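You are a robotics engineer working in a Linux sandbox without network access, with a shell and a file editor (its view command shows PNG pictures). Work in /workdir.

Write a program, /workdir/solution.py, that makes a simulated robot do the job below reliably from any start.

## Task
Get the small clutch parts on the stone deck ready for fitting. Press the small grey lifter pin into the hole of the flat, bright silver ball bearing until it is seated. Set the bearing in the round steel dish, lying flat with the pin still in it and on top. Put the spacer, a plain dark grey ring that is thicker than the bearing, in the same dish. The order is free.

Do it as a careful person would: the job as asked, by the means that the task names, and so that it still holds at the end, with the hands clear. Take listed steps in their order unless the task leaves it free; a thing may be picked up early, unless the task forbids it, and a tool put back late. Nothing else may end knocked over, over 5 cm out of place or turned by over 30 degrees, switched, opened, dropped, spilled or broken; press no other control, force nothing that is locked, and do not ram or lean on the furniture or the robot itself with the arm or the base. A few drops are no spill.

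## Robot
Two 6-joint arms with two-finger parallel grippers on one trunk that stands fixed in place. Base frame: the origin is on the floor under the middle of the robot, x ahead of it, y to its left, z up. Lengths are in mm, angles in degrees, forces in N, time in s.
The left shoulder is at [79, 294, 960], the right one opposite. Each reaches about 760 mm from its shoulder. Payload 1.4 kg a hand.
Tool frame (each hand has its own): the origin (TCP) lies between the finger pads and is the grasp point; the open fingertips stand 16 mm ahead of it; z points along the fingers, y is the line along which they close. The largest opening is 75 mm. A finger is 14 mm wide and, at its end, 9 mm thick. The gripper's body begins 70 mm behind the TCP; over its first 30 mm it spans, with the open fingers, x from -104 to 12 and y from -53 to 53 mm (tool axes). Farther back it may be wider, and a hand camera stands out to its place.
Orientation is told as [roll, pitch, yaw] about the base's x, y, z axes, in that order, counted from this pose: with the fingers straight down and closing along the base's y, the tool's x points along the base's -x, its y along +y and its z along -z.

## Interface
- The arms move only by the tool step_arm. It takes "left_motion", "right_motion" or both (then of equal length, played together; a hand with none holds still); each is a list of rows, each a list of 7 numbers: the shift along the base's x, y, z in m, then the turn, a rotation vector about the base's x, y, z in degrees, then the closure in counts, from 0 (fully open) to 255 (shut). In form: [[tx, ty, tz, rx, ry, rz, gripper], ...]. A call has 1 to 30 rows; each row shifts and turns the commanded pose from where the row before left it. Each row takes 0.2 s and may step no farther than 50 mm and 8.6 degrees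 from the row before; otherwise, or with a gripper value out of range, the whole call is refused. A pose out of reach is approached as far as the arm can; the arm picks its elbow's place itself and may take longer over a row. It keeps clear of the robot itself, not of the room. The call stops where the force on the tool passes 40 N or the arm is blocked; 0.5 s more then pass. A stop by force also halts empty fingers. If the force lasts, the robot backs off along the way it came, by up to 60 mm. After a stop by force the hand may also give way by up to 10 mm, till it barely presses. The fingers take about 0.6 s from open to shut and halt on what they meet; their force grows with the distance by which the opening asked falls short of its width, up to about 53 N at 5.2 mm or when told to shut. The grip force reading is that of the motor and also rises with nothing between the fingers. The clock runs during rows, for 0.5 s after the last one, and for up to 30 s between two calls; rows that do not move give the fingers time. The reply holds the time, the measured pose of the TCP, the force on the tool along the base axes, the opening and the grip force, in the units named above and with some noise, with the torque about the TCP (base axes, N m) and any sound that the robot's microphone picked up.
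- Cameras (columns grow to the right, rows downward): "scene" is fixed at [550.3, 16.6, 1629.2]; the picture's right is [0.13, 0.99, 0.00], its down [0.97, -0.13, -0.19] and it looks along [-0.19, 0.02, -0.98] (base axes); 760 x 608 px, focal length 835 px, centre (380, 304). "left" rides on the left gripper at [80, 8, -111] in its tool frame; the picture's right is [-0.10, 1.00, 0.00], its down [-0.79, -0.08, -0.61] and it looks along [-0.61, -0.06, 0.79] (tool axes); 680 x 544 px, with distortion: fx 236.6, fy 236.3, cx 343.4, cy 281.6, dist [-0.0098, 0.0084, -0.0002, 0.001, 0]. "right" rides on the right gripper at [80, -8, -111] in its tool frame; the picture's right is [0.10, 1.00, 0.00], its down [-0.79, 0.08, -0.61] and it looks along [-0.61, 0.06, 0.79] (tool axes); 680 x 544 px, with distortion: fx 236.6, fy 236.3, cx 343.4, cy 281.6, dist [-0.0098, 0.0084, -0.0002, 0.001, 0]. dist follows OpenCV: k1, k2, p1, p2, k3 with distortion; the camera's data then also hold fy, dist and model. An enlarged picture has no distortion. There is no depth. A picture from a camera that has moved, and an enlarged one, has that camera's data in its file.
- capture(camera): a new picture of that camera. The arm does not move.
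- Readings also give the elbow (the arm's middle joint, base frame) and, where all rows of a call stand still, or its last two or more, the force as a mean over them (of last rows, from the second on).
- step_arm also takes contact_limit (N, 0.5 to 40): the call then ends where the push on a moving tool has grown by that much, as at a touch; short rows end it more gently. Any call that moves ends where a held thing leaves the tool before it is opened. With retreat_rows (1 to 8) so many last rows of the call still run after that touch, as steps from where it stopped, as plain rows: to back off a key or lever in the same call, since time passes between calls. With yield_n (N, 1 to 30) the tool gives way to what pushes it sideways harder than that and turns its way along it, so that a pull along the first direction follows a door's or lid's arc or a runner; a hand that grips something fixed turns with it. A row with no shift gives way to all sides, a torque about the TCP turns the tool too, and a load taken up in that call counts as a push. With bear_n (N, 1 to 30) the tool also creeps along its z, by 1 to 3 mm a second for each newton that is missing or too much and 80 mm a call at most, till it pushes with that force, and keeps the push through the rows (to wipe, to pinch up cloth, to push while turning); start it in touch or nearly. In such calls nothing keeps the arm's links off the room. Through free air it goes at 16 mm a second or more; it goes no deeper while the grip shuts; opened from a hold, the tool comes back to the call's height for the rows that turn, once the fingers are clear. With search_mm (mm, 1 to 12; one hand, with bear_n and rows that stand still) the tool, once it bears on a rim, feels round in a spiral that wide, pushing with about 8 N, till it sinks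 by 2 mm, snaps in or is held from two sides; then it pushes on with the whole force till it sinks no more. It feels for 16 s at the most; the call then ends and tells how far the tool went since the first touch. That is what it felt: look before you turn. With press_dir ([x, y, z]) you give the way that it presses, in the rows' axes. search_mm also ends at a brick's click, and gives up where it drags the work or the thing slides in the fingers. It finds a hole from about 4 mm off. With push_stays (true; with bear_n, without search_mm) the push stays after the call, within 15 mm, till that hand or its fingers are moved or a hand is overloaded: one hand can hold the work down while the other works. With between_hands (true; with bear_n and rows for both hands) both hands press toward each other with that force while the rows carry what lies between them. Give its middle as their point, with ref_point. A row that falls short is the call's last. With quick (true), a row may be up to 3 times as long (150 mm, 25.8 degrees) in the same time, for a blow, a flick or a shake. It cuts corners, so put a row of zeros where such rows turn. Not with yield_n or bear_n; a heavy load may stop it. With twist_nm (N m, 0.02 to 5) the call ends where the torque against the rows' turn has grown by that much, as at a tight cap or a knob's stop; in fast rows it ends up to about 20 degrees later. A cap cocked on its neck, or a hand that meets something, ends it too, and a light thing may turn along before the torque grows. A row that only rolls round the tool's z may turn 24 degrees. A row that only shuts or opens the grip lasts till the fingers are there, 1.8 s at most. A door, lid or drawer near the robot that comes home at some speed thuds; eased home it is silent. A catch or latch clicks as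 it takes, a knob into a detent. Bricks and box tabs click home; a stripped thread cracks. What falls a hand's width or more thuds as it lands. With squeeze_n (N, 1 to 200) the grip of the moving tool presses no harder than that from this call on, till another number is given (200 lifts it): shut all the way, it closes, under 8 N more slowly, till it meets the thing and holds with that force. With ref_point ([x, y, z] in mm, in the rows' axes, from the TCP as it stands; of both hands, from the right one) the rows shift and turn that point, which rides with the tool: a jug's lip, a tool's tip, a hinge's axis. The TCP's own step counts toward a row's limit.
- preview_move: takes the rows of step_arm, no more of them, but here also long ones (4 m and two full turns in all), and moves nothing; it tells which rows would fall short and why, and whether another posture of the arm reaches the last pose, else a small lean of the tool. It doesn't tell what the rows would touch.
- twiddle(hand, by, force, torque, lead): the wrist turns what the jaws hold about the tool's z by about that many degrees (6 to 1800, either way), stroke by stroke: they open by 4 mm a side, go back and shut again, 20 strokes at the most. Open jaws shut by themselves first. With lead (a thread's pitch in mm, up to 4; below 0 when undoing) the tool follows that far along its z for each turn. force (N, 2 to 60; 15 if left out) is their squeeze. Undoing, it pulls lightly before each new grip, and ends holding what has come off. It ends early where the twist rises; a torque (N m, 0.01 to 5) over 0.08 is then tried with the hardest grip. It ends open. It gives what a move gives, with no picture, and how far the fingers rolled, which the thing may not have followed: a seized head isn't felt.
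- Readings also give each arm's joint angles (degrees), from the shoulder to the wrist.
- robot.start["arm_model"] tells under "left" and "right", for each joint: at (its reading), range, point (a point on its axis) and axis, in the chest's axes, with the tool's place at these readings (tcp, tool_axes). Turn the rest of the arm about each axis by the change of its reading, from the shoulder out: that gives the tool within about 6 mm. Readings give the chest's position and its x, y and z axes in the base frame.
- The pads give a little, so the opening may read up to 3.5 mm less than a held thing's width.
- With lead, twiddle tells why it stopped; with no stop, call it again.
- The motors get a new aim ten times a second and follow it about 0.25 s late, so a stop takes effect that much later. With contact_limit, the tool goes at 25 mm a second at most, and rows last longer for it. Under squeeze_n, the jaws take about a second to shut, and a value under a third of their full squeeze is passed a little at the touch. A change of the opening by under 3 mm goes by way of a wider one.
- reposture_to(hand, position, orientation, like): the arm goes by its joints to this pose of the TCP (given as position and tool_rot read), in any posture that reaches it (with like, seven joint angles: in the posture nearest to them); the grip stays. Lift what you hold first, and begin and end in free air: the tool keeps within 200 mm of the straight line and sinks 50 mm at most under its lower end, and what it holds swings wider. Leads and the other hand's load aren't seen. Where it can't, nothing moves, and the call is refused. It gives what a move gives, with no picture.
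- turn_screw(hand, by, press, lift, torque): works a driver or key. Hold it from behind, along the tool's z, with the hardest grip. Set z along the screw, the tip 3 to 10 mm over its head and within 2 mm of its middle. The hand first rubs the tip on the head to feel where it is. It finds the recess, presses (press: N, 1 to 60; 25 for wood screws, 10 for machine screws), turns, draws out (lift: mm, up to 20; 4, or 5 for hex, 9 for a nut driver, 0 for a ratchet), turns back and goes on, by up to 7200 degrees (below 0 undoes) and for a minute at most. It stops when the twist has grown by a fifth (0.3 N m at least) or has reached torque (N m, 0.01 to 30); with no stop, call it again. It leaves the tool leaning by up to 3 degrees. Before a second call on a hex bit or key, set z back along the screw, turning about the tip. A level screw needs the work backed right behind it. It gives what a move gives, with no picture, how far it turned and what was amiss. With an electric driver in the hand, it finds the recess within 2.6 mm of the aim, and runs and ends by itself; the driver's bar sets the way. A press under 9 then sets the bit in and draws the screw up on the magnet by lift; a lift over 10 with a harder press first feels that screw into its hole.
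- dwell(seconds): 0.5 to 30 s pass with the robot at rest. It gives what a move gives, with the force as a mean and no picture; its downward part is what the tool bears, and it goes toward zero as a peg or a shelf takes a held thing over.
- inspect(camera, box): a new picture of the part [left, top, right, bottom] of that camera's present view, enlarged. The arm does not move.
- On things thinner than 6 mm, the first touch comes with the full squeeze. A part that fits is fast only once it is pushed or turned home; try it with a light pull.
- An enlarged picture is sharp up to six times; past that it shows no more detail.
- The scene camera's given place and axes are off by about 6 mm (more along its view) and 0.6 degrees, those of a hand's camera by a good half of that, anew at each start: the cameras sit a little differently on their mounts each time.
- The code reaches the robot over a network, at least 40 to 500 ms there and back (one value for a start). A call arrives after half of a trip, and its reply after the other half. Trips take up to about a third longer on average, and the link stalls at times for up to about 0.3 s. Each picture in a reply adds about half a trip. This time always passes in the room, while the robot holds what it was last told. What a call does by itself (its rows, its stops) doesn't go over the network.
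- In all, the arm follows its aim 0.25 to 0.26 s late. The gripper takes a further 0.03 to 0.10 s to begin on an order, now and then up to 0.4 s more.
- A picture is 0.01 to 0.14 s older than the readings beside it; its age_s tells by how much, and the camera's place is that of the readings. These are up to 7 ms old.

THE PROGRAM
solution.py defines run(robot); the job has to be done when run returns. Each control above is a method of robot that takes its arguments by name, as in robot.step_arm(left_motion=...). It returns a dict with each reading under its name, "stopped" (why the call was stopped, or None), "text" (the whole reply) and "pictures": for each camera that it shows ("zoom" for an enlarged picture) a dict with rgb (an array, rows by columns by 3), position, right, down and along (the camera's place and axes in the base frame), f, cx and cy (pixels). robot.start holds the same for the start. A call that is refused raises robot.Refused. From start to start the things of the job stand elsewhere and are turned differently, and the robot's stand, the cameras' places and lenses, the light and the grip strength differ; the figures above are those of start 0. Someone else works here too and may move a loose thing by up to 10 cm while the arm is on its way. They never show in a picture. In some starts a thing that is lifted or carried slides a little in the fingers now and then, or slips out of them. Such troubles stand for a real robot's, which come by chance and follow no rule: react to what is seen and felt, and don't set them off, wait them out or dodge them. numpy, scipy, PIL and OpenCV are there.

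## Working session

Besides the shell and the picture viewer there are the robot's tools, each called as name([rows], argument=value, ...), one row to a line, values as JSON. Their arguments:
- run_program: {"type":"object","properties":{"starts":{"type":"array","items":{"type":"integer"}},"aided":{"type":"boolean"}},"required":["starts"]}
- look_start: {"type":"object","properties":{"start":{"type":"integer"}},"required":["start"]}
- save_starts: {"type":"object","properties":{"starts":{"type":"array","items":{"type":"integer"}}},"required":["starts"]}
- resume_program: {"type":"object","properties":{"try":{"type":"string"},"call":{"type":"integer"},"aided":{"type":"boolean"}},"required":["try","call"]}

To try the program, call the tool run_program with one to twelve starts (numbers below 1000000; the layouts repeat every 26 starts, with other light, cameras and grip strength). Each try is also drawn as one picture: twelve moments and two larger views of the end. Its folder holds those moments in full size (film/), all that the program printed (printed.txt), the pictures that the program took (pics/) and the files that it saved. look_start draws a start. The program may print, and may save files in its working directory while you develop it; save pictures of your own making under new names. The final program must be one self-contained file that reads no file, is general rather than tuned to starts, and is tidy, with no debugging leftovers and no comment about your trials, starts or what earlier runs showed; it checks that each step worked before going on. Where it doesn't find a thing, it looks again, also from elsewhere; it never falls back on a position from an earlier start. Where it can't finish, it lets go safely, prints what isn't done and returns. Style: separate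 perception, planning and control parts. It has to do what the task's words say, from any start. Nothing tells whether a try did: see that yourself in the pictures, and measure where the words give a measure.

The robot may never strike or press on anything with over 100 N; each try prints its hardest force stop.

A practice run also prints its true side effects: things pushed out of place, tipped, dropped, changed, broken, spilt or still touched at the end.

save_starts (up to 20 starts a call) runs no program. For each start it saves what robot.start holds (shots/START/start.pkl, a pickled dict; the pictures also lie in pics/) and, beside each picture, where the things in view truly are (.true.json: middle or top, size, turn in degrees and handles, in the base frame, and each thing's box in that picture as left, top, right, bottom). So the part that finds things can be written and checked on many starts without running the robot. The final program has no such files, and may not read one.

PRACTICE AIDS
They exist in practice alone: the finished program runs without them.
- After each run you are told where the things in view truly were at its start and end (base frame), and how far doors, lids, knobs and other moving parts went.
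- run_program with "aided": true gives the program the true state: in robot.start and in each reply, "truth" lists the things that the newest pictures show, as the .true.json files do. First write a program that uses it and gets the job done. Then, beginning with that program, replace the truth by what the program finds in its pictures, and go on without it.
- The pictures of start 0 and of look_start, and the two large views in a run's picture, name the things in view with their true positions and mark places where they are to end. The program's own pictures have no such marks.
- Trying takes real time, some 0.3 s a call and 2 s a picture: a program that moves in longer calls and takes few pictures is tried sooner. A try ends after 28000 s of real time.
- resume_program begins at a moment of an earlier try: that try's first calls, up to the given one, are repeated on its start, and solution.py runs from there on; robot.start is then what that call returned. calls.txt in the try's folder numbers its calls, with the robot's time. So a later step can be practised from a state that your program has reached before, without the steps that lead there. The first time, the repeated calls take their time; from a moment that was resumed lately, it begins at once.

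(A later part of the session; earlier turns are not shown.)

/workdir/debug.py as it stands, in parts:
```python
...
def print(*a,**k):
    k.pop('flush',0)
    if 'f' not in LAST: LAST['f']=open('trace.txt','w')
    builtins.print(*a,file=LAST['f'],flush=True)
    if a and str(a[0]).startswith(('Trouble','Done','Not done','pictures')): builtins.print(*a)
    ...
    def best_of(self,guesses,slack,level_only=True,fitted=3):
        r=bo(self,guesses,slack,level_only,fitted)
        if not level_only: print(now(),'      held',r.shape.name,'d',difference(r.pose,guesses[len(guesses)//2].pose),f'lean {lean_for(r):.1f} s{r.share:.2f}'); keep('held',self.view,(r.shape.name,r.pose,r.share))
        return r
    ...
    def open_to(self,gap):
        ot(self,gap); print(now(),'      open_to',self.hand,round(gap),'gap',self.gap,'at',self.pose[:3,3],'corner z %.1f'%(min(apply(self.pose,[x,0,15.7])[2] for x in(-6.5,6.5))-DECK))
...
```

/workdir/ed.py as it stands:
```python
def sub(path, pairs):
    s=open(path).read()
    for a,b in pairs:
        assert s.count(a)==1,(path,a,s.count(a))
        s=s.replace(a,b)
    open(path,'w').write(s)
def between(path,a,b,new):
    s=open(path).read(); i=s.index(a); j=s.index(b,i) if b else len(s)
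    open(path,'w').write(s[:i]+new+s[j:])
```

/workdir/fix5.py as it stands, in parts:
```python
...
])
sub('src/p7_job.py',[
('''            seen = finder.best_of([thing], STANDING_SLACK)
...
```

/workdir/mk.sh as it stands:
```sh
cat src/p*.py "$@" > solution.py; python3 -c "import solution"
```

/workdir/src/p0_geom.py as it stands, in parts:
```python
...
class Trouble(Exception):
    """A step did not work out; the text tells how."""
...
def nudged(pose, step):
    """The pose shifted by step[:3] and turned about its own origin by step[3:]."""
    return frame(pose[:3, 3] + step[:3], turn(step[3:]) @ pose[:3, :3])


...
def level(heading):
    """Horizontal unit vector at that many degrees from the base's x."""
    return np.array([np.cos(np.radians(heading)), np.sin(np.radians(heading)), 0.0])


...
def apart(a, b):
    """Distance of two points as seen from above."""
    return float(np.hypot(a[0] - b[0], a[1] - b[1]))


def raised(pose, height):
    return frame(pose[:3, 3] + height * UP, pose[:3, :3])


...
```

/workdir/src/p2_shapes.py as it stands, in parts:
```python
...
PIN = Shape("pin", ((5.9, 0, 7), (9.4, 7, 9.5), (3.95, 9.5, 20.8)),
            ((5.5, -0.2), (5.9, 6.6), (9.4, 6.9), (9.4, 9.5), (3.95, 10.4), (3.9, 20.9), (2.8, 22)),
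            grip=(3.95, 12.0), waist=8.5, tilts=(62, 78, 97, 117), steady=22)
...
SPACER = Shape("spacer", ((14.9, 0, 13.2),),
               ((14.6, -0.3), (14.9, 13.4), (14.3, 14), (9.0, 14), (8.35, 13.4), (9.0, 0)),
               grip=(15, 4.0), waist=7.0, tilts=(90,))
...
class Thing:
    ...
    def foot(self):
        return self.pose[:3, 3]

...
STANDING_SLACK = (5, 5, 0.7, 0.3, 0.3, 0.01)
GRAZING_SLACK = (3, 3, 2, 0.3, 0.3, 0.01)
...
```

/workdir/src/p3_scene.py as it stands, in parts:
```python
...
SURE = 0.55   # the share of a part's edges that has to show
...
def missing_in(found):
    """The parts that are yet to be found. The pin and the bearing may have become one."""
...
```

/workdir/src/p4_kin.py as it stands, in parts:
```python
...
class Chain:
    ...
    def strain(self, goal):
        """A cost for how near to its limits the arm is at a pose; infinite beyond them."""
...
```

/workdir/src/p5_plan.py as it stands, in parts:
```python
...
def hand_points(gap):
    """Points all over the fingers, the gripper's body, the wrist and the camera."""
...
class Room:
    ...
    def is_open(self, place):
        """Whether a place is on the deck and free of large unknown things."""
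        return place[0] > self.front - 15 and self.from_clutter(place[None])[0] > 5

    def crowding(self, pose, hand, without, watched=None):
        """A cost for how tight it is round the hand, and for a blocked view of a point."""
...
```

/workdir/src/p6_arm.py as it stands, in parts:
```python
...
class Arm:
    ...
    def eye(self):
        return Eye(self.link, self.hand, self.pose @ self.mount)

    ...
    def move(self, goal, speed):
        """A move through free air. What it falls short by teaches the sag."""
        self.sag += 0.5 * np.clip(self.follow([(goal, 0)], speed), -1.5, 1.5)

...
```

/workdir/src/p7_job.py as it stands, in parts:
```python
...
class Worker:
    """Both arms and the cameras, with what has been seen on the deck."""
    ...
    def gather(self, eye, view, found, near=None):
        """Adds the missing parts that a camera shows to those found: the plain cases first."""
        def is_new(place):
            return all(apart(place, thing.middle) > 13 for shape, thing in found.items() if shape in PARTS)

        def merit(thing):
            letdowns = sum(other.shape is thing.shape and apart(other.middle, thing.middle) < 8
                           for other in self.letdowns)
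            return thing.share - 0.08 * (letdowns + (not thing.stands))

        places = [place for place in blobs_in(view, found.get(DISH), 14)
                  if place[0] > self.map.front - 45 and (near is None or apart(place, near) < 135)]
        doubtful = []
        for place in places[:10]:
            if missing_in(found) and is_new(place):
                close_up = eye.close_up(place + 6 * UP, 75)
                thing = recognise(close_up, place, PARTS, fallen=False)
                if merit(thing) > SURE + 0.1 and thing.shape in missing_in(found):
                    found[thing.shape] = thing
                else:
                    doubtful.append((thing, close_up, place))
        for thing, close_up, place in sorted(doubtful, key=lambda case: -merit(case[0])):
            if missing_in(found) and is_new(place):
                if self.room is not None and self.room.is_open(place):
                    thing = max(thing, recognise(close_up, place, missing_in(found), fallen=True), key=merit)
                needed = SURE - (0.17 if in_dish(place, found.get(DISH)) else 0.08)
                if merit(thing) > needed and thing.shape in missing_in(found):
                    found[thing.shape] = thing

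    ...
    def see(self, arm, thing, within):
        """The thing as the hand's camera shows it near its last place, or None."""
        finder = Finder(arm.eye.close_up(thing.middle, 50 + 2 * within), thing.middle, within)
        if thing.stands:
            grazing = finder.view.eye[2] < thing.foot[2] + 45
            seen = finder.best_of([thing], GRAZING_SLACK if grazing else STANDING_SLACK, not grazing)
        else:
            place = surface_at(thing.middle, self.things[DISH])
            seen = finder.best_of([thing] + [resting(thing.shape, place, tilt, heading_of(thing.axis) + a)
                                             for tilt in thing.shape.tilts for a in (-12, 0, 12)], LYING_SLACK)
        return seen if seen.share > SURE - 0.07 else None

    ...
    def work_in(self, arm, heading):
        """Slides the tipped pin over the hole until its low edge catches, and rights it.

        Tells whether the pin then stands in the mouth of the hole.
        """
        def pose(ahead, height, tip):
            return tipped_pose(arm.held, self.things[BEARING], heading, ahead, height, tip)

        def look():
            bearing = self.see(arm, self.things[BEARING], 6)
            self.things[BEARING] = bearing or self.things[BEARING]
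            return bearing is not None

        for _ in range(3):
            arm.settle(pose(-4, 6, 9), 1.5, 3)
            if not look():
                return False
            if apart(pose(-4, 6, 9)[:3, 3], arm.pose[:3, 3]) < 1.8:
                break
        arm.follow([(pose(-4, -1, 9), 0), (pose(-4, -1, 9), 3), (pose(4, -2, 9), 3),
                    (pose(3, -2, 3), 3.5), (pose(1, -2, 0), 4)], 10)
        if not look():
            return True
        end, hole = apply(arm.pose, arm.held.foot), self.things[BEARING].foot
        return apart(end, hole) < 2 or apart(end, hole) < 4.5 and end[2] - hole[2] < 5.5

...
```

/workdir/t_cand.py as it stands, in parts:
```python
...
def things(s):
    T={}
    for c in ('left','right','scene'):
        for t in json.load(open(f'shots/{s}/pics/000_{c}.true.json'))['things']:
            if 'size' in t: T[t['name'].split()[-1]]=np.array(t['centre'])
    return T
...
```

```bash
cd /workdir && cat > fix6.py <<'EOF'
from ed import *
sub('src/p7_job.py',[
('''apart(end, hole) < 4.5 and''','''apart(end, hole) < 8 and'''),
])
EOF
python3 fix6.py; cat > exp6.py <<'EOF'


TARGET,TILT=PIN,(35,50)
_job=_run
def _run(robot):
    G=globals()
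    rng=np.random.default_rng(int(robot.start['left_position'][0]*10))
    carry=Worker.carry; state={}
    def bad(self,arm,goal):
        if arm.held.shape is TARGET and not state:
            state['x']=1
            up=raised(arm.pose,45); arm.move(up,45)
            for _ in range(60):
                p=nudged(up,np.r_[0,0,0,rng.uniform(*TILT)*level(rng.uniform(0,360))])
                if arm.strain(p)<40 and self.room.crowding(p,hand_points(arm.gap+20),[TARGET])<30: break
            else: p=up
            arm.move(p,90); arm.held=None; arm.open_to(arm.gap+20); arm.move(up,90)
            raise Trouble('test drop')
        return carry(self,arm,goal)
    Worker.carry=bad
    placed=G['is_placed']
    if TARGET is not SPACER: G['is_placed']=lambda t,d: t is not None and t.shape is SPACER or placed(t,d)
    ns=G['next_step']
    def step(w,n):
        if state:
            r=robot.capture(camera='scene')
            print('truth',[(t['name'][-8:],t['centre'],t.get('size')) for t in r.get('truth',[]) if t['name'][:6] in('clutch','spacer')])
            if w.things[TARGET].stands if TARGET in w.things else False: print('Done standing'); return False
        return ns(w,n)
    G['next_step']=step
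    _job(robot)
EOF
sh mk.sh debug.py exp6.py
```

```text
(no output)
```

run_program(starts=[18,19,21,22,23,24], aided=true)

```text
start 18: the program ran to its end; ended at 98 s after 56 calls; force stops 0; side effects: none; picture: runs/023_start18/film.png
truly, at the start (base frame, mm): clutch release bearing middle [494.0, -151.0, 724.0], turned -104.0 degrees; steel parts dish middle [521.0, 217.0, 741.0], turned -127.0 degrees; spacer ring middle [570.0, 13.0, 727.0], turned -140.0 degrees; rag middle [490.0, -689.0, 727.0]
truly, at the end (base frame, mm): clutch release bearing middle [494.0, -151.0, 724.0], turned -104.0 degrees; steel parts dish middle [521.0, 217.0, 741.0], turned -127.0 degrees; spacer ring middle [570.0, 13.0, 727.0], turned -140.0 degrees; rag middle [490.0, -689.0, 727.0]; clutch lifter pin middle [603.0, -72.0, 731.0], turned -90.0 degrees; low stool middle [764.0, -375.0, 800.0], turned -90.0 degrees
Trouble: test drop.
Done standing
Not done: the pin has not snapped into the bearing; the bearing is not seen lying flat in the dish with the pin on top.
pictures 27 real 150

start 19: the program ran to its end; ended at 180 s after 91 calls; force stops 0; side effects: none; picture: runs/023_start19/film.png
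truly, at the start (base frame, mm): clutch release bearing middle [409.0, -135.0, 724.0], turned 126.0 degrees; steel parts dish middle [563.0, 144.0, 741.0], turned -178.0 degrees; spacer ring middle [583.0, -159.0, 727.0], turned 163.0 degrees; clutch lifter pin middle [490.0, -180.0, 731.0], turned -90.0 degrees
truly, at the end (base frame, mm): clutch release bearing middle [409.0, -135.0, 724.0], turned 126.0 degrees; steel parts dish middle [563.0, 144.0, 741.0], turned -178.0 degrees; spacer ring middle [583.0, -159.0, 727.0], turned 163.0 degrees; clutch lifter pin middle [459.0, -168.0, 731.0], turned 167.0 degrees; low stool middle [714.0, -425.0, 800.0], turned -90.0 degrees
Trouble: test drop.
Done standing
Not done: the pin has not snapped into the bearing; the bearing is not seen lying flat in the dish with the pin on top.
pictures 40 real 276

start 21: the program ran to its end; ended at 312 s after 139 calls; force stops 0; side effects: none; picture: runs/023_start21/film.png
truly, at the start (base frame, mm): clutch release bearing middle [448.0, -99.0, 724.0], turned -63.0 degrees; steel parts dish middle [478.0, 182.0, 741.0], turned 124.0 degrees; spacer ring middle [533.0, -127.0, 727.0], turned 109.0 degrees; clutch lifter pin middle [490.0, -130.0, 731.0], turned -90.0 degrees
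truly, at the end (base frame, mm): clutch release bearing middle [448.0, -99.0, 724.0], turned -63.0 degrees; steel parts dish middle [478.0, 182.0, 741.0], turned 124.0 degrees; spacer ring middle [533.0, -127.0, 727.0], turned 109.0 degrees; clutch lifter pin middle [448.0, -193.0, 731.0], turned -145.0 degrees; low stool middle [714.0, -375.0, 800.0], turned -90.0 degrees; rag middle [441.0, -689.0, 727.0]; oil bottle middle [732.0, 248.0, 748.0], turned 2.0 degrees
Trouble: test drop.
Done standing
Not done: the pin has not snapped into the bearing; the bearing is not seen lying flat in the dish with the pin on top.
pictures 64 real 454

start 22: the program ran to its end; ended at 256 s after 127 calls; force stops 0; side effects: none; picture: runs/023_start22/film.png
truly, at the start (base frame, mm): clutch release bearing middle [487.0, -196.0, 724.0], turned -1.0 degrees; steel parts dish middle [495.0, 68.0, 741.0], turned 167.0 degrees; spacer ring middle [594.0, -67.0, 727.0], turned -56.0 degrees; clutch lifter pin middle [540.0, -180.0, 731.0], turned -90.0 degrees
truly, at the end (base frame, mm): clutch release bearing middle [487.0, -196.0, 724.0], turned -1.0 degrees; steel parts dish middle [495.0, 68.0, 741.0], turned 167.0 degrees; spacer ring middle [594.0, -67.0, 727.0], turned -56.0 degrees; clutch lifter pin middle [461.0, -324.0, 731.0], turned -149.0 degrees
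Trouble: test drop.
Done standing
Not done: the pin has not snapped into the bearing; the bearing is not seen lying flat in the dish with the pin on top.
pictures 57 real 395

start 23: the program ran to its end; ended at 222 s after 120 calls; force stops 0; side effects: none; picture: runs/023_start23/film.png
truly, at the start (base frame, mm): clutch release bearing middle [536.0, -56.0, 724.0], turned -73.0 degrees; steel parts dish middle [620.0, 110.0, 741.0], turned 116.0 degrees; spacer ring middle [606.0, -23.0, 727.0], turned 117.0 degrees; clutch lifter pin middle [590.0, -180.0, 731.0], turned -90.0 degrees
truly, at the end (base frame, mm): clutch release bearing middle [536.0, -56.0, 724.0], turned -73.0 degrees; steel parts dish middle [620.0, 110.0, 741.0], turned 116.0 degrees; spacer ring middle [606.0, -23.0, 727.0], turned 117.0 degrees; clutch lifter pin middle [528.0, -239.0, 731.0], turned 66.0 degrees
Trouble: test drop.
Done standing
Not done: the pin has not snapped into the bearing; the bearing is not seen lying flat in the dish with the pin on top.
pictures 55 real 365

start 24: the program ran to its end; ended at 391 s after 160 calls; force stops 0; side effects: none; picture: runs/023_start24/film.png
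truly, at the start (base frame, mm): clutch release bearing middle [464.0, 48.0, 724.0], turned -126.0 degrees; steel parts dish middle [502.0, 257.0, 741.0], turned -82.0 degrees; spacer ring middle [622.0, 87.0, 727.0], turned -74.0 degrees; clutch lifter pin middle [540.0, -130.0, 731.0], turned -90.0 degrees
truly, at the end (base frame, mm): clutch release bearing middle [464.0, 48.0, 724.0], turned -126.0 degrees; steel parts dish middle [502.0, 257.0, 741.0], turned -82.0 degrees; spacer ring middle [622.0, 87.0, 727.0], turned -74.0 degrees; clutch lifter pin middle [476.0, 127.0, 731.0], turned -140.0 degrees; rag middle [490.0, -689.0, 727.0]; low stool middle [764.0, -375.0, 800.0], turned -90.0 degrees
Trouble: test drop.
Done standing
Not done: the pin has not snapped into the bearing; the bearing is not seen lying flat in the dish with the pin on top.
pictures 73 real 549
```

```bash
cd /workdir && for s in 19 21 24; do echo == $s; sed -n '/test drop/,$p' runs/023_start$s/trace.txt | grep -v "miss \[\|fix \[\|find_dish\|-> <spacer\|-> <bearing \[" | cut -c1-210; done
```

```text
== 19
Trouble: test drop.
  86.0 survey 
  93.1    recognise [ 504.8 -140.7  720. ] -> <pin [ 503.2 -138.3  720. ] t0 s0.35> #8
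  93.1    recognise [719.8 231.5 720. ] -> <pin [726.1 224.7 720. ] t0 s-0.19> #12
  93.1    recognise [ 814.3 -515.8  720. ] -> <pin [ 816.1 -506.1  720. ] t0 s0.14> #15
  93.1    recognise [802.4 173.8 720. ] -> <bearing with t [808.2 179.8 720. ] t0 s0.05> #16
  93.1    recognise [ 504.8 -140.7  720. ] -> <pin [ 507.7 -148.   725.1] t62 s0.72> #17
truth [(' bearing', [409.0, -135.0, 724.0], [28.0, 26.0, 8.0]), ('cer ring', [583.0, -159.0, 727.0], [30.0, 26.0, 14.0]), ('fter pin', [493.0, -157.0, 730.0], [19.0, 19.0, 22.0])]
  93.1 take R(c2 right <pin [ 507.7 -148.   725.1] t62 s0.72> [c0 [ 507.7 -148.   725.1] h115 l-32] [c2 [ 470. -150.  720.] h20 l32])
 114.4       open_to right 36 gap 36.4 at [ 334.7 -349.   948.9] corner z 211.9
 124.7    see right <pin [ 507.7 -148.   725.1] t62 s0.72> 10 -> <pin [ 507.9 -147.7  724.6] t61 s0.88> #18
 131.8    see right <pin [ 507.9 -147.7  724.6] t61 s0.88> 5 -> <pin [ 507.7 -148.   724.1] t61 s0.94> #19
 139.2    see right <pin [ 507.7 -148.   724.1] t61 s0.94> 5 -> <pin [ 507.7 -147.6  724. ] t61 s0.95> #20
 142.3       shut right gap 17.0 moved [ 0.5  0.3 -0. ] corner z 2.2
 142.3       held pin d [ 0.5 -0.2 -0.3  0.4  1.8 -0.3] lean 30.4 s0.88
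 142.3 set_aside right
 142.3 put_down right [c3 [ 470. -150.  720.] h20 l32]
 156.2    lower [c3 [ 470. -150.  720.] h20 l32]
 156.2       held pin d [-0.1 -0.2  0.3  0.5  0.7 -0.3] lean 31.0 s0.90
 163.5       open_to right 33 gap 33.3 at [ 463.  -153.7  736.5] corner z -0.3
 166.4 survey 
 173.3    recognise [733.7 -85.  720. ] -> <pin [731.  -81.5 720. ] t0 s0.13> #26
 173.3    recognise [ 472.  -149.6  720. ] -> <pin [ 470.1 -150.6  720. ] t0 s0.76> #27
truth [(' bearing', [409.0, -135.0, 724.0], [28.0, 26.0, 8.0]), ('cer ring', [583.0, -159.0, 727.0], [30.0, 26.0, 14.0]), ('fter pin', [459.0, -168.0, 731.0], [19.0, 19.0, 22.0])]
Done standing
Not done: the pin has not snapped into the bearing; the bearing is not seen lying flat in the dish with the pin on top.
pictures 40 real 276
== 21
Trouble: test drop.
  98.3 survey 
 106.4    recognise [ 464.1 -154.7  720. ] -> <pin [ 466.8 -151.3  720. ] t0 s0.43> #10
 106.4    recognise [ 629.3 -466.2  720. ] -> <pin [ 625.4 -471.1  720. ] t0 s0.16> #13
 106.4    recognise [852.2 -75.1 720. ] -> <pin [860.8 -77.4 720. ] t0 s0.16> #17
 106.4    recognise [ 464.1 -154.7  720. ] -> <pin [ 468.9 -147.6  733. ] t117 s0.80> #19
truth [(' bearing', [448.0, -99.0, 724.0], [28.0, 26.0, 8.0]), ('cer ring', [533.0, -127.0, 727.0], [30.0, 26.0, 14.0]), ('fter pin', [473.0, -169.0, 728.0], [19.0, 19.0, 22.0])]
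 106.4 take R(c166 right <pin [ 468.9 -147.6  733. ] t117 s0.80> [c0 [ 468.9 -147.6  733. ] h60 l50] [c166 [ 440. -190.  720.] h16 l-14])
 132.9       open_to right 36 gap 35.6 at [ 334.4 -349.8  950.5] corner z 213.5
 141.4    see right <pin [ 468.9 -147.6  733. ] t117 s0.80> 10 -> <pin [ 468.6 -148.2  733.2] t116 s0.92> #20
 147.3    see right <pin [ 468.6 -148.2  733.2] t116 s0.92> 5 -> <pin [ 469.1 -147.2  732.7] t116 s0.93> #21
 154.5    see right <pin [ 469.1 -147.2  732.7] t116 s0.93> 5 -> <pin [ 469.1 -146.5  732.6] t116 s0.96> #22
 158.3       shut right gap 17.3 moved [ 0.7 -0.   0.2] corner z 2.2
 158.3       held pin d [-0.1  0.   0.5  0.   0.4  0. ] lean -65.1 s0.90
 158.3 set_aside right
 158.3 put_down right [c165 [ 440. -180.  720.] h18 l-14]
 170.0    lower [c165 [ 440. -180.  720.] h18 l-14]
 170.0       held pin d [ 0.2 -0.1 -0.3  0.1 -0.1  0.2] lean -65.1 s0.91
 183.3       open_to right 33 gap 33.3 at [ 442.1 -178.8  740.5] corner z 3.6
 186.5 survey 
 192.1    recognise [852.2 -75.1 720. ] -> <pin [860.9 -77.8 720. ] t0 s0.19> #33
 192.1    recognise [ 437.2 -183.5  720. ] -> <pin [ 444.2 -181.4  725. ] t63 s0.76> #35
truth [(' bearing', [448.0, -99.0, 724.0], [28.0, 26.0, 8.0]), ('cer ring', [533.0, -127.0, 727.0], [30.0, 26.0, 14.0]), ('fter pin', [444.0, -197.0, 730.0], [19.0, 19.0, 22.0])]
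 192.1 take R(c1 right <pin [ 444.2 -181.4  725. ] t63 s0.76> [c0 [ 444.2 -181.4  725. ] h22 l50] [c1 [ 440. -180.  720.] h18 l-14])
 221.1       open_to right 36 gap 36.2 at [ 335.4 -348.2  950.2] corner z 213.2
 229.0    see right <pin [ 444.2 -181.4  725. ] t63 s0.76> 10 -> <pin [ 444.5 -180.9  725.2] t62 s0.87> #36
 235.3    see right <pin [ 444.5 -180.9  725.2] t62 s0.87> 5 -> <pin [ 448.8 -179.1  724.6] t63 s0.90> #37
 247.1    see right <pin [ 448.8 -179.1  724.6] t63 s0.90> 5 -> <pin [ 444.7 -180.1  725.7] t63 s0.98> #38
 250.2    see right <pin [ 444.7 -180.1  725.7] t63 s0.98> 5 -> <pin [ 447.4 -178.3  725.8] t63 s0.97> #39
 262.0    see right <pin [ 447.4 -178.3  725.8] t63 s0.97> 5 -> <pin [ 449.3 -176.7  725.3] t62 s0.89> #40
 265.2    see right <pin [ 449.3 -176.7  725.3] t62 s0.89> 5 -> <pin [ 444.2 -179.2  725.5] t63 s0.98> #41
 268.9       shut right gap 16.2 moved [ 0.1  0.1 -0.1] corner z 2.5
 268.9       held pin d [-1.  -0.1 -0.2  0.1  0.   0. ] lean -12.9 s0.76
 268.9 set_aside right
 268.9 put_down right [c1 [ 440. -180.  720.] h18 l-14]
 280.3    lower [c1 [ 440. -180.  720.] h18 l-14]
 280.3       held pin d [ 1.3 -0.  -0.3 -0.   1.7 -0. ] lean -11.2 s0.93
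 291.6       open_to right 32 gap 32.4 at [ 445.6 -177.8  737.3] corner z 0.5
 294.8 survey 
 302.5    recognise [ 438.2 -179.6  720. ] -> <pin [ 439.5 -180.4  720. ] t0 s0.72> #45
 302.5    recognise [ 629.3 -466.2  720. ] -> <pin [ 627.3 -468.7  720. ] t0 s0.22> #47
truth [(' bearing', [448.0, -99.0, 724.0], [28.0, 26.0, 8.0]), ('cer ring', [533.0, -127.0, 727.0], [30.0, 26.0, 14.0]), ('fter pin', [448.0, -193.0, 731.0], [19.0, 19.0, 22.0])]
Done standing
Not done: the pin has not snapped into the bearing; the bearing is not seen lying flat in the dish with the pin on top.
pictures 64 real 454
== 24
Trouble: test drop.
 100.3 survey 
 106.5    recognise [ 517.8 -134.8  720. ] -> <pin [ 515.2 -134.5  720. ] t0 s0.34> #8
 106.5    recognise [ 708.6 -355.3  720. ] -> <pin [ 700.4 -340.   720. ] t0 s0.04> #10
 106.5    recognise [ 682.8 -239.1  720. ] -> <pin [ 685.6 -243.   720. ] t0 s0.14> #11
 106.5    recognise [ 413.5 -195.4  720. ] -> <bearing with t [ 415.5 -208.2  720. ] t0 s0.08> #12
 106.5    recognise [627.1 383.9 720. ] -> <pin [626.3 384.4 720. ] t0 s0.14> #13
 106.5    recognise [ 710.6 -334.5  720. ] -> <pin [ 700.9 -320.   720. ] t0 s0.04> #14
 106.5    recognise [ 517.8 -134.8  720. ] -> <pin [ 509.9 -137.9  732.9] t114 s0.86> #16
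truth [(' bearing', [464.0, 48.0, 724.0], [28.0, 26.0, 8.0]), ('cer ring', [622.0, 87.0, 727.0], [30.0, 26.0, 14.0]), ('fter pin', [515.0, -138.0, 728.0], [19.0, 19.0, 22.0])]
 106.5 take R(c222 right <pin [ 509.9 -137.9  732.9] t114 s0.86> [c50 [ 509.9 -137.9  732.9] h105 l32] [c192 [ 480. -170.  720.] h-58 l-4])
 130.8       open_to right 36 gap 36.0 at [ 335.7 -348.3  946.7] corner z 209.8
 141.0    see right <pin [ 509.9 -137.9  732.9] t114 s0.86> 10 -> <pin [ 510.1 -137.2  732.4] t118 s0.85> #17
 149.9    see right <pin [ 510.1 -137.2  732.4] t118 s0.85> 5 -> <pin [ 509.7 -136.7  732.2] t118 s0.92> #18
 155.1    see right <pin [ 509.7 -136.7  732.2] t118 s0.92> 5 -> <pin [ 509.6 -136.2  732.3] t118 s0.92> #19
 159.0       shut right gap 21.4 moved [-0.3  0.1 -0.8] corner z 0.2
 159.0       held pin d [-0.6 -0.5 -0.7  0.2  2.1  0.1] lean -145.8 s0.87
 159.0 set_aside right
 159.0 put_down right [c194 [ 480. -170.  720.] h-58 l-4]
 179.3    lower [c194 [ 480. -170.  720.] h-58 l-4]
 179.3       held pin d [ 0.1  0.   0.3  0.2 -0.2 -0.2] lean -146.1 s0.76
 192.4       open_to right 37 gap 37.6 at [ 480.9 -171.   737.4] corner z 1.3
 195.5 survey 
 204.5    recognise [ 708.6 -355.3  720. ] -> <bearing with t [ 700.2 -358.1  720. ] t0 s0.04> #25
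 204.5    recognise [ 682.8 -239.1  720. ] -> <pin [ 685.6 -243.1  720. ] t0 s0.14> #26
 204.5    recognise [627.1 383.9 720. ] -> <pin [626.5 384.2 720. ] t0 s0.17> #28
 204.5    recognise [ 710.6 -333.5  720. ] -> <pin [ 701.1 -320.4  720. ] t0 s0.05> #29
 204.5    recognise [ 392.6 -197.4  720. ] -> <bearing with t [ 398.5 -208.8  720. ] t0 s0.04> #30
 204.5    recognise [ 477.1 -180.5  720. ] -> <pin [ 484.8 -183.7  732.9] t117 s0.80> #31
truth [(' bearing', [464.0, 48.0, 724.0], [28.0, 26.0, 8.0]), ('cer ring', [622.0, 87.0, 727.0], [30.0, 26.0, 14.0]), ('fter pin', [472.0, -184.0, 728.0], [19.0, 19.0, 22.0])]
 204.5 take R(c169 left <pin [ 484.8 -183.7  732.9] t117 s0.80> [c0 [ 484.8 -183.7  732.9] h343 l50] [c169 [480. 130. 720.] h-22 l-4])
 233.0       open_to left 36 gap 35.9 at [335.5 348.4 948.5] corner z 211.5
 244.1    see left <pin [ 484.8 -183.7  732.9] t117 s0.80> 10 -> <pin [ 485.2 -183.8  732.6] t117 s0.91> #32
 252.6       fix None z 42 front 432
 252.6    see left <pin [ 485.2 -183.8  732.6] t117 s0.91> 5 -> <pin [ 484.7 -183.7  732. ] t115 s0.97> #34
 257.0    see left <pin [ 484.7 -183.7  732. ] t115 s0.97> 5 -> <pin [ 484.2 -183.9  732.1] t116 s0.97> #35
 260.9       shut left gap 17.5 moved [ 0.  -0.2  0. ] corner z 1.5
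 260.9       held pin d [-0.1  0.2 -0.1  0.   0.1  0.1] lean -65.7 s0.93
 260.9 set_aside left
 260.9 put_down left [c168 [480. 130. 720.] h-22 l-4]
 272.0    lower [c168 [480. 130. 720.] h-22 l-4]
 272.0       held pin d [-0.4 -0.1  0.7  0.   0.1  0.1] lean -65.6 s0.92
 283.6       open_to left 34 gap 33.4 at [485.  127.5 741.2] corner z 5.1
 286.8 survey 
 292.6    recognise [485.  130.5 720. ] -> <pin [482.2 131.6 720. ] t0 s0.28> #39
 292.6    recognise [ 708.6 -355.3  720. ] -> <bearing with t [ 700.2 -357.9  720. ] t0 s0.04> #41
 292.6    recognise [ 682.8 -239.1  720. ] -> <pin [ 685.7 -243.1  720. ] t0 s0.15> #42
 292.6    recognise [ 413.5 -195.4  720. ] -> <bearing with t [ 415.5 -208.2  720. ] t0 s0.10> #43
 292.6    recognise [627.1 383.9 720. ] -> <pin [625.4 384.  720. ] t0 s0.13> #44
 292.6    recognise [ 710.6 -331.5  720. ] -> <bearing with t [ 700.6 -320.1  720. ] t0 s0.05> #45
 292.6    recognise [485.  130.5 720. ] -> <pin [491.7 125.5 725. ] t63 s0.70> #47
truth [(' bearing', [464.0, 48.0, 724.0], [28.0, 26.0, 8.0]), ('cer ring', [622.0, 87.0, 727.0], [30.0, 26.0, 14.0]), ('fter pin', [478.0, 129.0, 730.0], [19.0, 19.0, 22.0])]
 292.6 take R(c11 left <pin [491.7 125.5 725. ] t63 s0.70> [c0 [491.7 125.5 725. ] h335 l32] [c11 [480. 130. 720.] h-97 l-32])
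 318.6       open_to left 36 gap 35.4 at [336.8 348.9 949.2] corner z 212.2
 327.0    see left <pin [491.7 125.5 725. ] t63 s0.70> 10 -> <pin [492.4 125.2 724.5] t62 s0.93> #48
 333.9    see left <pin [492.4 125.2 724.5] t62 s0.93> 5 -> <pin [494.2 124.  723.1] t63 s0.91> #49
 339.2    see left <pin [494.2 124.  723.1] t63 s0.91> 5 -> <pin [493.8 124.1 722.6] t62 s0.92> #50
 343.1       shut left gap 17.5 moved [-0.2 -0.2 -0.1] corner z 0.0
 343.1       held pin d [-0.3 -0.   0.1  0.2  0.1  0.1] lean -29.3 s0.85
 343.1 set_aside left
 343.1 put_down left [c14 [480. 130. 720.] h-97 l-24]
 356.9    lower [c14 [480. 130. 720.] h-97 l-24]
 356.9       held pin d [-0.3 -0.   0.3 -0.1 -0.1 -0. ] lean -29.4 s0.83
 370.3       open_to left 34 gap 33.6 at [479.2 125.2 736.8] corner z -0.2
 373.5 survey 
 383.2    recognise [482.1 126.5 720. ] -> <pin [480.2 127.1 720. ] t0 s0.82> #54
truth [(' bearing', [464.0, 48.0, 724.0], [28.0, 26.0, 8.0]), ('cer ring', [622.0, 87.0, 727.0], [30.0, 26.0, 14.0]), ('fter pin', [476.0, 127.0, 731.0], [19.0, 19.0, 22.0])]
Done standing
Not done: the pin has not snapped into the bearing; the bearing is not seen lying flat in the dish with the pin on top.
pictures 73 real 549
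```

```bash
cd /workdir && cat > fix7.py <<'EOF'
from ed import *
sub('src/p7_job.py',[
('''        if thing.stands:
            grazing = finder.view.eye[2] < thing.foot[2] + 45
            seen = finder.best_of([thing], GRAZING_SLACK if grazing else STANDING_SLACK, not grazing)
        else:
''','''        if finder.view.eye[2] < thing.bottom + 45:
            seen = finder.best_of([thing], GRAZING_SLACK, level_only=False)
        elif thing.stands:
            seen = finder.best_of([thing], STANDING_SLACK)
        else:
'''),
('''                if self.room is not None and self.room.is_open(place):
''','''                plainly_stands = merit(thing) > SURE and thing.shape in missing_in(found)
                if not plainly_stands and self.room is not None and self.room.is_open(place):
'''),
])
EOF
python3 fix7.py; sed -i 's/^TARGET,TILT=.*/TARGET,TILT=FITTED,(55,80)/' exp6.py; sh mk.sh debug.py exp6.py
```

```text
(no output)
```

run_program(starts=[18,19,21,22,23,25], aided=true)

```text
start 18: the program ran to its end; ended at 202 s after 105 calls; force stops 0; side effects: none; picture: runs/024_start18/film.png
truly, at the start (base frame, mm): clutch release bearing middle [494.0, -151.0, 724.0], turned -104.0 degrees; steel parts dish middle [521.0, 217.0, 741.0], turned -127.0 degrees; spacer ring middle [570.0, 13.0, 727.0], turned -140.0 degrees; rag middle [490.0, -689.0, 727.0]
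truly, at the end (base frame, mm): clutch release bearing middle [468.0, -235.0, 724.0], turned 121.0 degrees; steel parts dish middle [521.0, 217.0, 741.0], turned -127.0 degrees; spacer ring middle [570.0, 13.0, 727.0], turned -140.0 degrees; clutch lifter pin middle [468.0, -235.0, 732.0], turned 138.0 degrees; rag middle [490.0, -689.0, 727.0]; low stool middle [764.0, -375.0, 800.0], turned -90.0 degrees
Trouble: test drop.
Done standing
Not done: the bearing is not seen lying flat in the dish with the pin on top.
pictures 46 real 306

start 19: the program ran to its end; ended at 192 s after 103 calls; force stops 0; side effects: none; picture: runs/024_start19/film.png
truly, at the start (base frame, mm): clutch release bearing middle [409.0, -135.0, 724.0], turned 126.0 degrees; steel parts dish middle [563.0, 144.0, 741.0], turned -178.0 degrees; spacer ring middle [583.0, -159.0, 727.0], turned 163.0 degrees; clutch lifter pin middle [490.0, -180.0, 731.0], turned -90.0 degrees
truly, at the end (base frame, mm): clutch release bearing middle [440.0, -333.0, 724.0], turned 28.0 degrees; steel parts dish middle [563.0, 144.0, 741.0], turned -178.0 degrees; spacer ring middle [583.0, -159.0, 727.0], turned 163.0 degrees; clutch lifter pin middle [440.0, -333.0, 732.0], turned -175.0 degrees; low stool middle [714.0, -425.0, 800.0], turned -90.0 degrees
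Trouble: test drop.
Done standing
Not done: the bearing is not seen lying flat in the dish with the pin on top.
pictures 51 real 289

start 21: the program ran to its end; ended at 1582 s after 499 calls; force stops 0; side effects: release bearing doesn't lie flat; picture: runs/024_start21/film.png
truly, at the start (base frame, mm): clutch release bearing middle [448.0, -99.0, 724.0], turned -63.0 degrees; steel parts dish middle [478.0, 182.0, 741.0], turned 124.0 degrees; spacer ring middle [533.0, -127.0, 727.0], turned 109.0 degrees; clutch lifter pin middle [490.0, -130.0, 731.0], turned -90.0 degrees
truly, at the end (base frame, mm): clutch release bearing middle [544.0, -109.0, 732.0], turned 128.0 degrees; steel parts dish middle [478.0, 182.0, 741.0], turned 124.0 degrees; spacer ring middle [533.0, -128.0, 727.0], turned 108.0 degrees; low stool middle [714.0, -375.0, 800.0], turned -90.0 degrees; clutch lifter pin middle [546.0, -103.0, 738.0], turned 107.0 degrees; rag middle [441.0, -689.0, 727.0]; oil bottle middle [732.0, 248.0, 748.0], turned 2.0 degrees
Trouble: test drop.
Trouble: the bearing with the pin is not to be found.
Trouble: the bearing with the pin is not to be found.
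Trouble: the bearing with the pin is not to be found.
Trouble: the bearing with the pin is not to be found.
Not done: the bearing is not seen lying flat in the dish with the pin on top.
pictures 320 real 2702

start 22: the program ran to its end; ended at 130 s after 62 calls; force stops 0; side effects: none; picture: runs/024_start22/film.png
truly, at the start (base frame, mm): clutch release bearing middle [487.0, -196.0, 724.0], turned -1.0 degrees; steel parts dish middle [495.0, 68.0, 741.0], turned 167.0 degrees; spacer ring middle [594.0, -67.0, 727.0], turned -56.0 degrees; clutch lifter pin middle [540.0, -180.0, 731.0], turned -90.0 degrees
truly, at the end (base frame, mm): clutch release bearing middle [507.0, -200.0, 724.0], turned 0.0 degrees; steel parts dish middle [495.0, 68.0, 741.0], turned 167.0 degrees; spacer ring middle [594.0, -67.0, 727.0], turned -56.0 degrees; clutch lifter pin middle [507.0, -200.0, 732.0], turned -105.0 degrees
Trouble: test drop.
Done standing
Not done: the bearing is not seen lying flat in the dish with the pin on top.
pictures 24 real 185

start 23: the program ran to its end; ended at 132 s after 64 calls; force stops 0; side effects: none; picture: runs/024_start23/film.png
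truly, at the start (base frame, mm): clutch release bearing middle [536.0, -56.0, 724.0], turned -73.0 degrees; steel parts dish middle [620.0, 110.0, 741.0], turned 116.0 degrees; spacer ring middle [606.0, -23.0, 727.0], turned 117.0 degrees; clutch lifter pin middle [590.0, -180.0, 731.0], turned -90.0 degrees
truly, at the end (base frame, mm): clutch release bearing middle [550.0, -74.0, 724.0], turned -65.0 degrees; steel parts dish middle [620.0, 110.0, 741.0], turned 116.0 degrees; spacer ring middle [606.0, -23.0, 727.0], turned 117.0 degrees; clutch lifter pin middle [550.0, -74.0, 732.0], turned -70.0 degrees
Trouble: test drop.
Done standing
Not done: the bearing is not seen lying flat in the dish with the pin on top.
pictures 24 real 201

start 25: the program ran to its end; ended at 139 s after 71 calls; force stops 0; side effects: none; picture: runs/024_start25/film.png
truly, at the start (base frame, mm): clutch release bearing middle [449.0, -13.0, 724.0], turned 145.0 degrees; steel parts dish middle [544.0, 155.0, 741.0], turned -36.0 degrees; spacer ring middle [513.0, -84.0, 727.0], turned 101.0 degrees; clutch lifter pin middle [490.0, -180.0, 731.0], turned -90.0 degrees
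truly, at the end (base frame, mm): clutch release bearing middle [486.0, -11.0, 724.0], turned 145.0 degrees; steel parts dish middle [544.0, 155.0, 741.0], turned -36.0 degrees; spacer ring middle [513.0, -84.0, 727.0], turned 101.0 degrees; low stool middle [714.0, -425.0, 800.0], turned -90.0 degrees; clutch lifter pin middle [486.0, -11.0, 732.0], turned -65.0 degrees
Trouble: test drop.
Done standing
Not done: the bearing is not seen lying flat in the dish with the pin on top.
pictures 34 real 216
```

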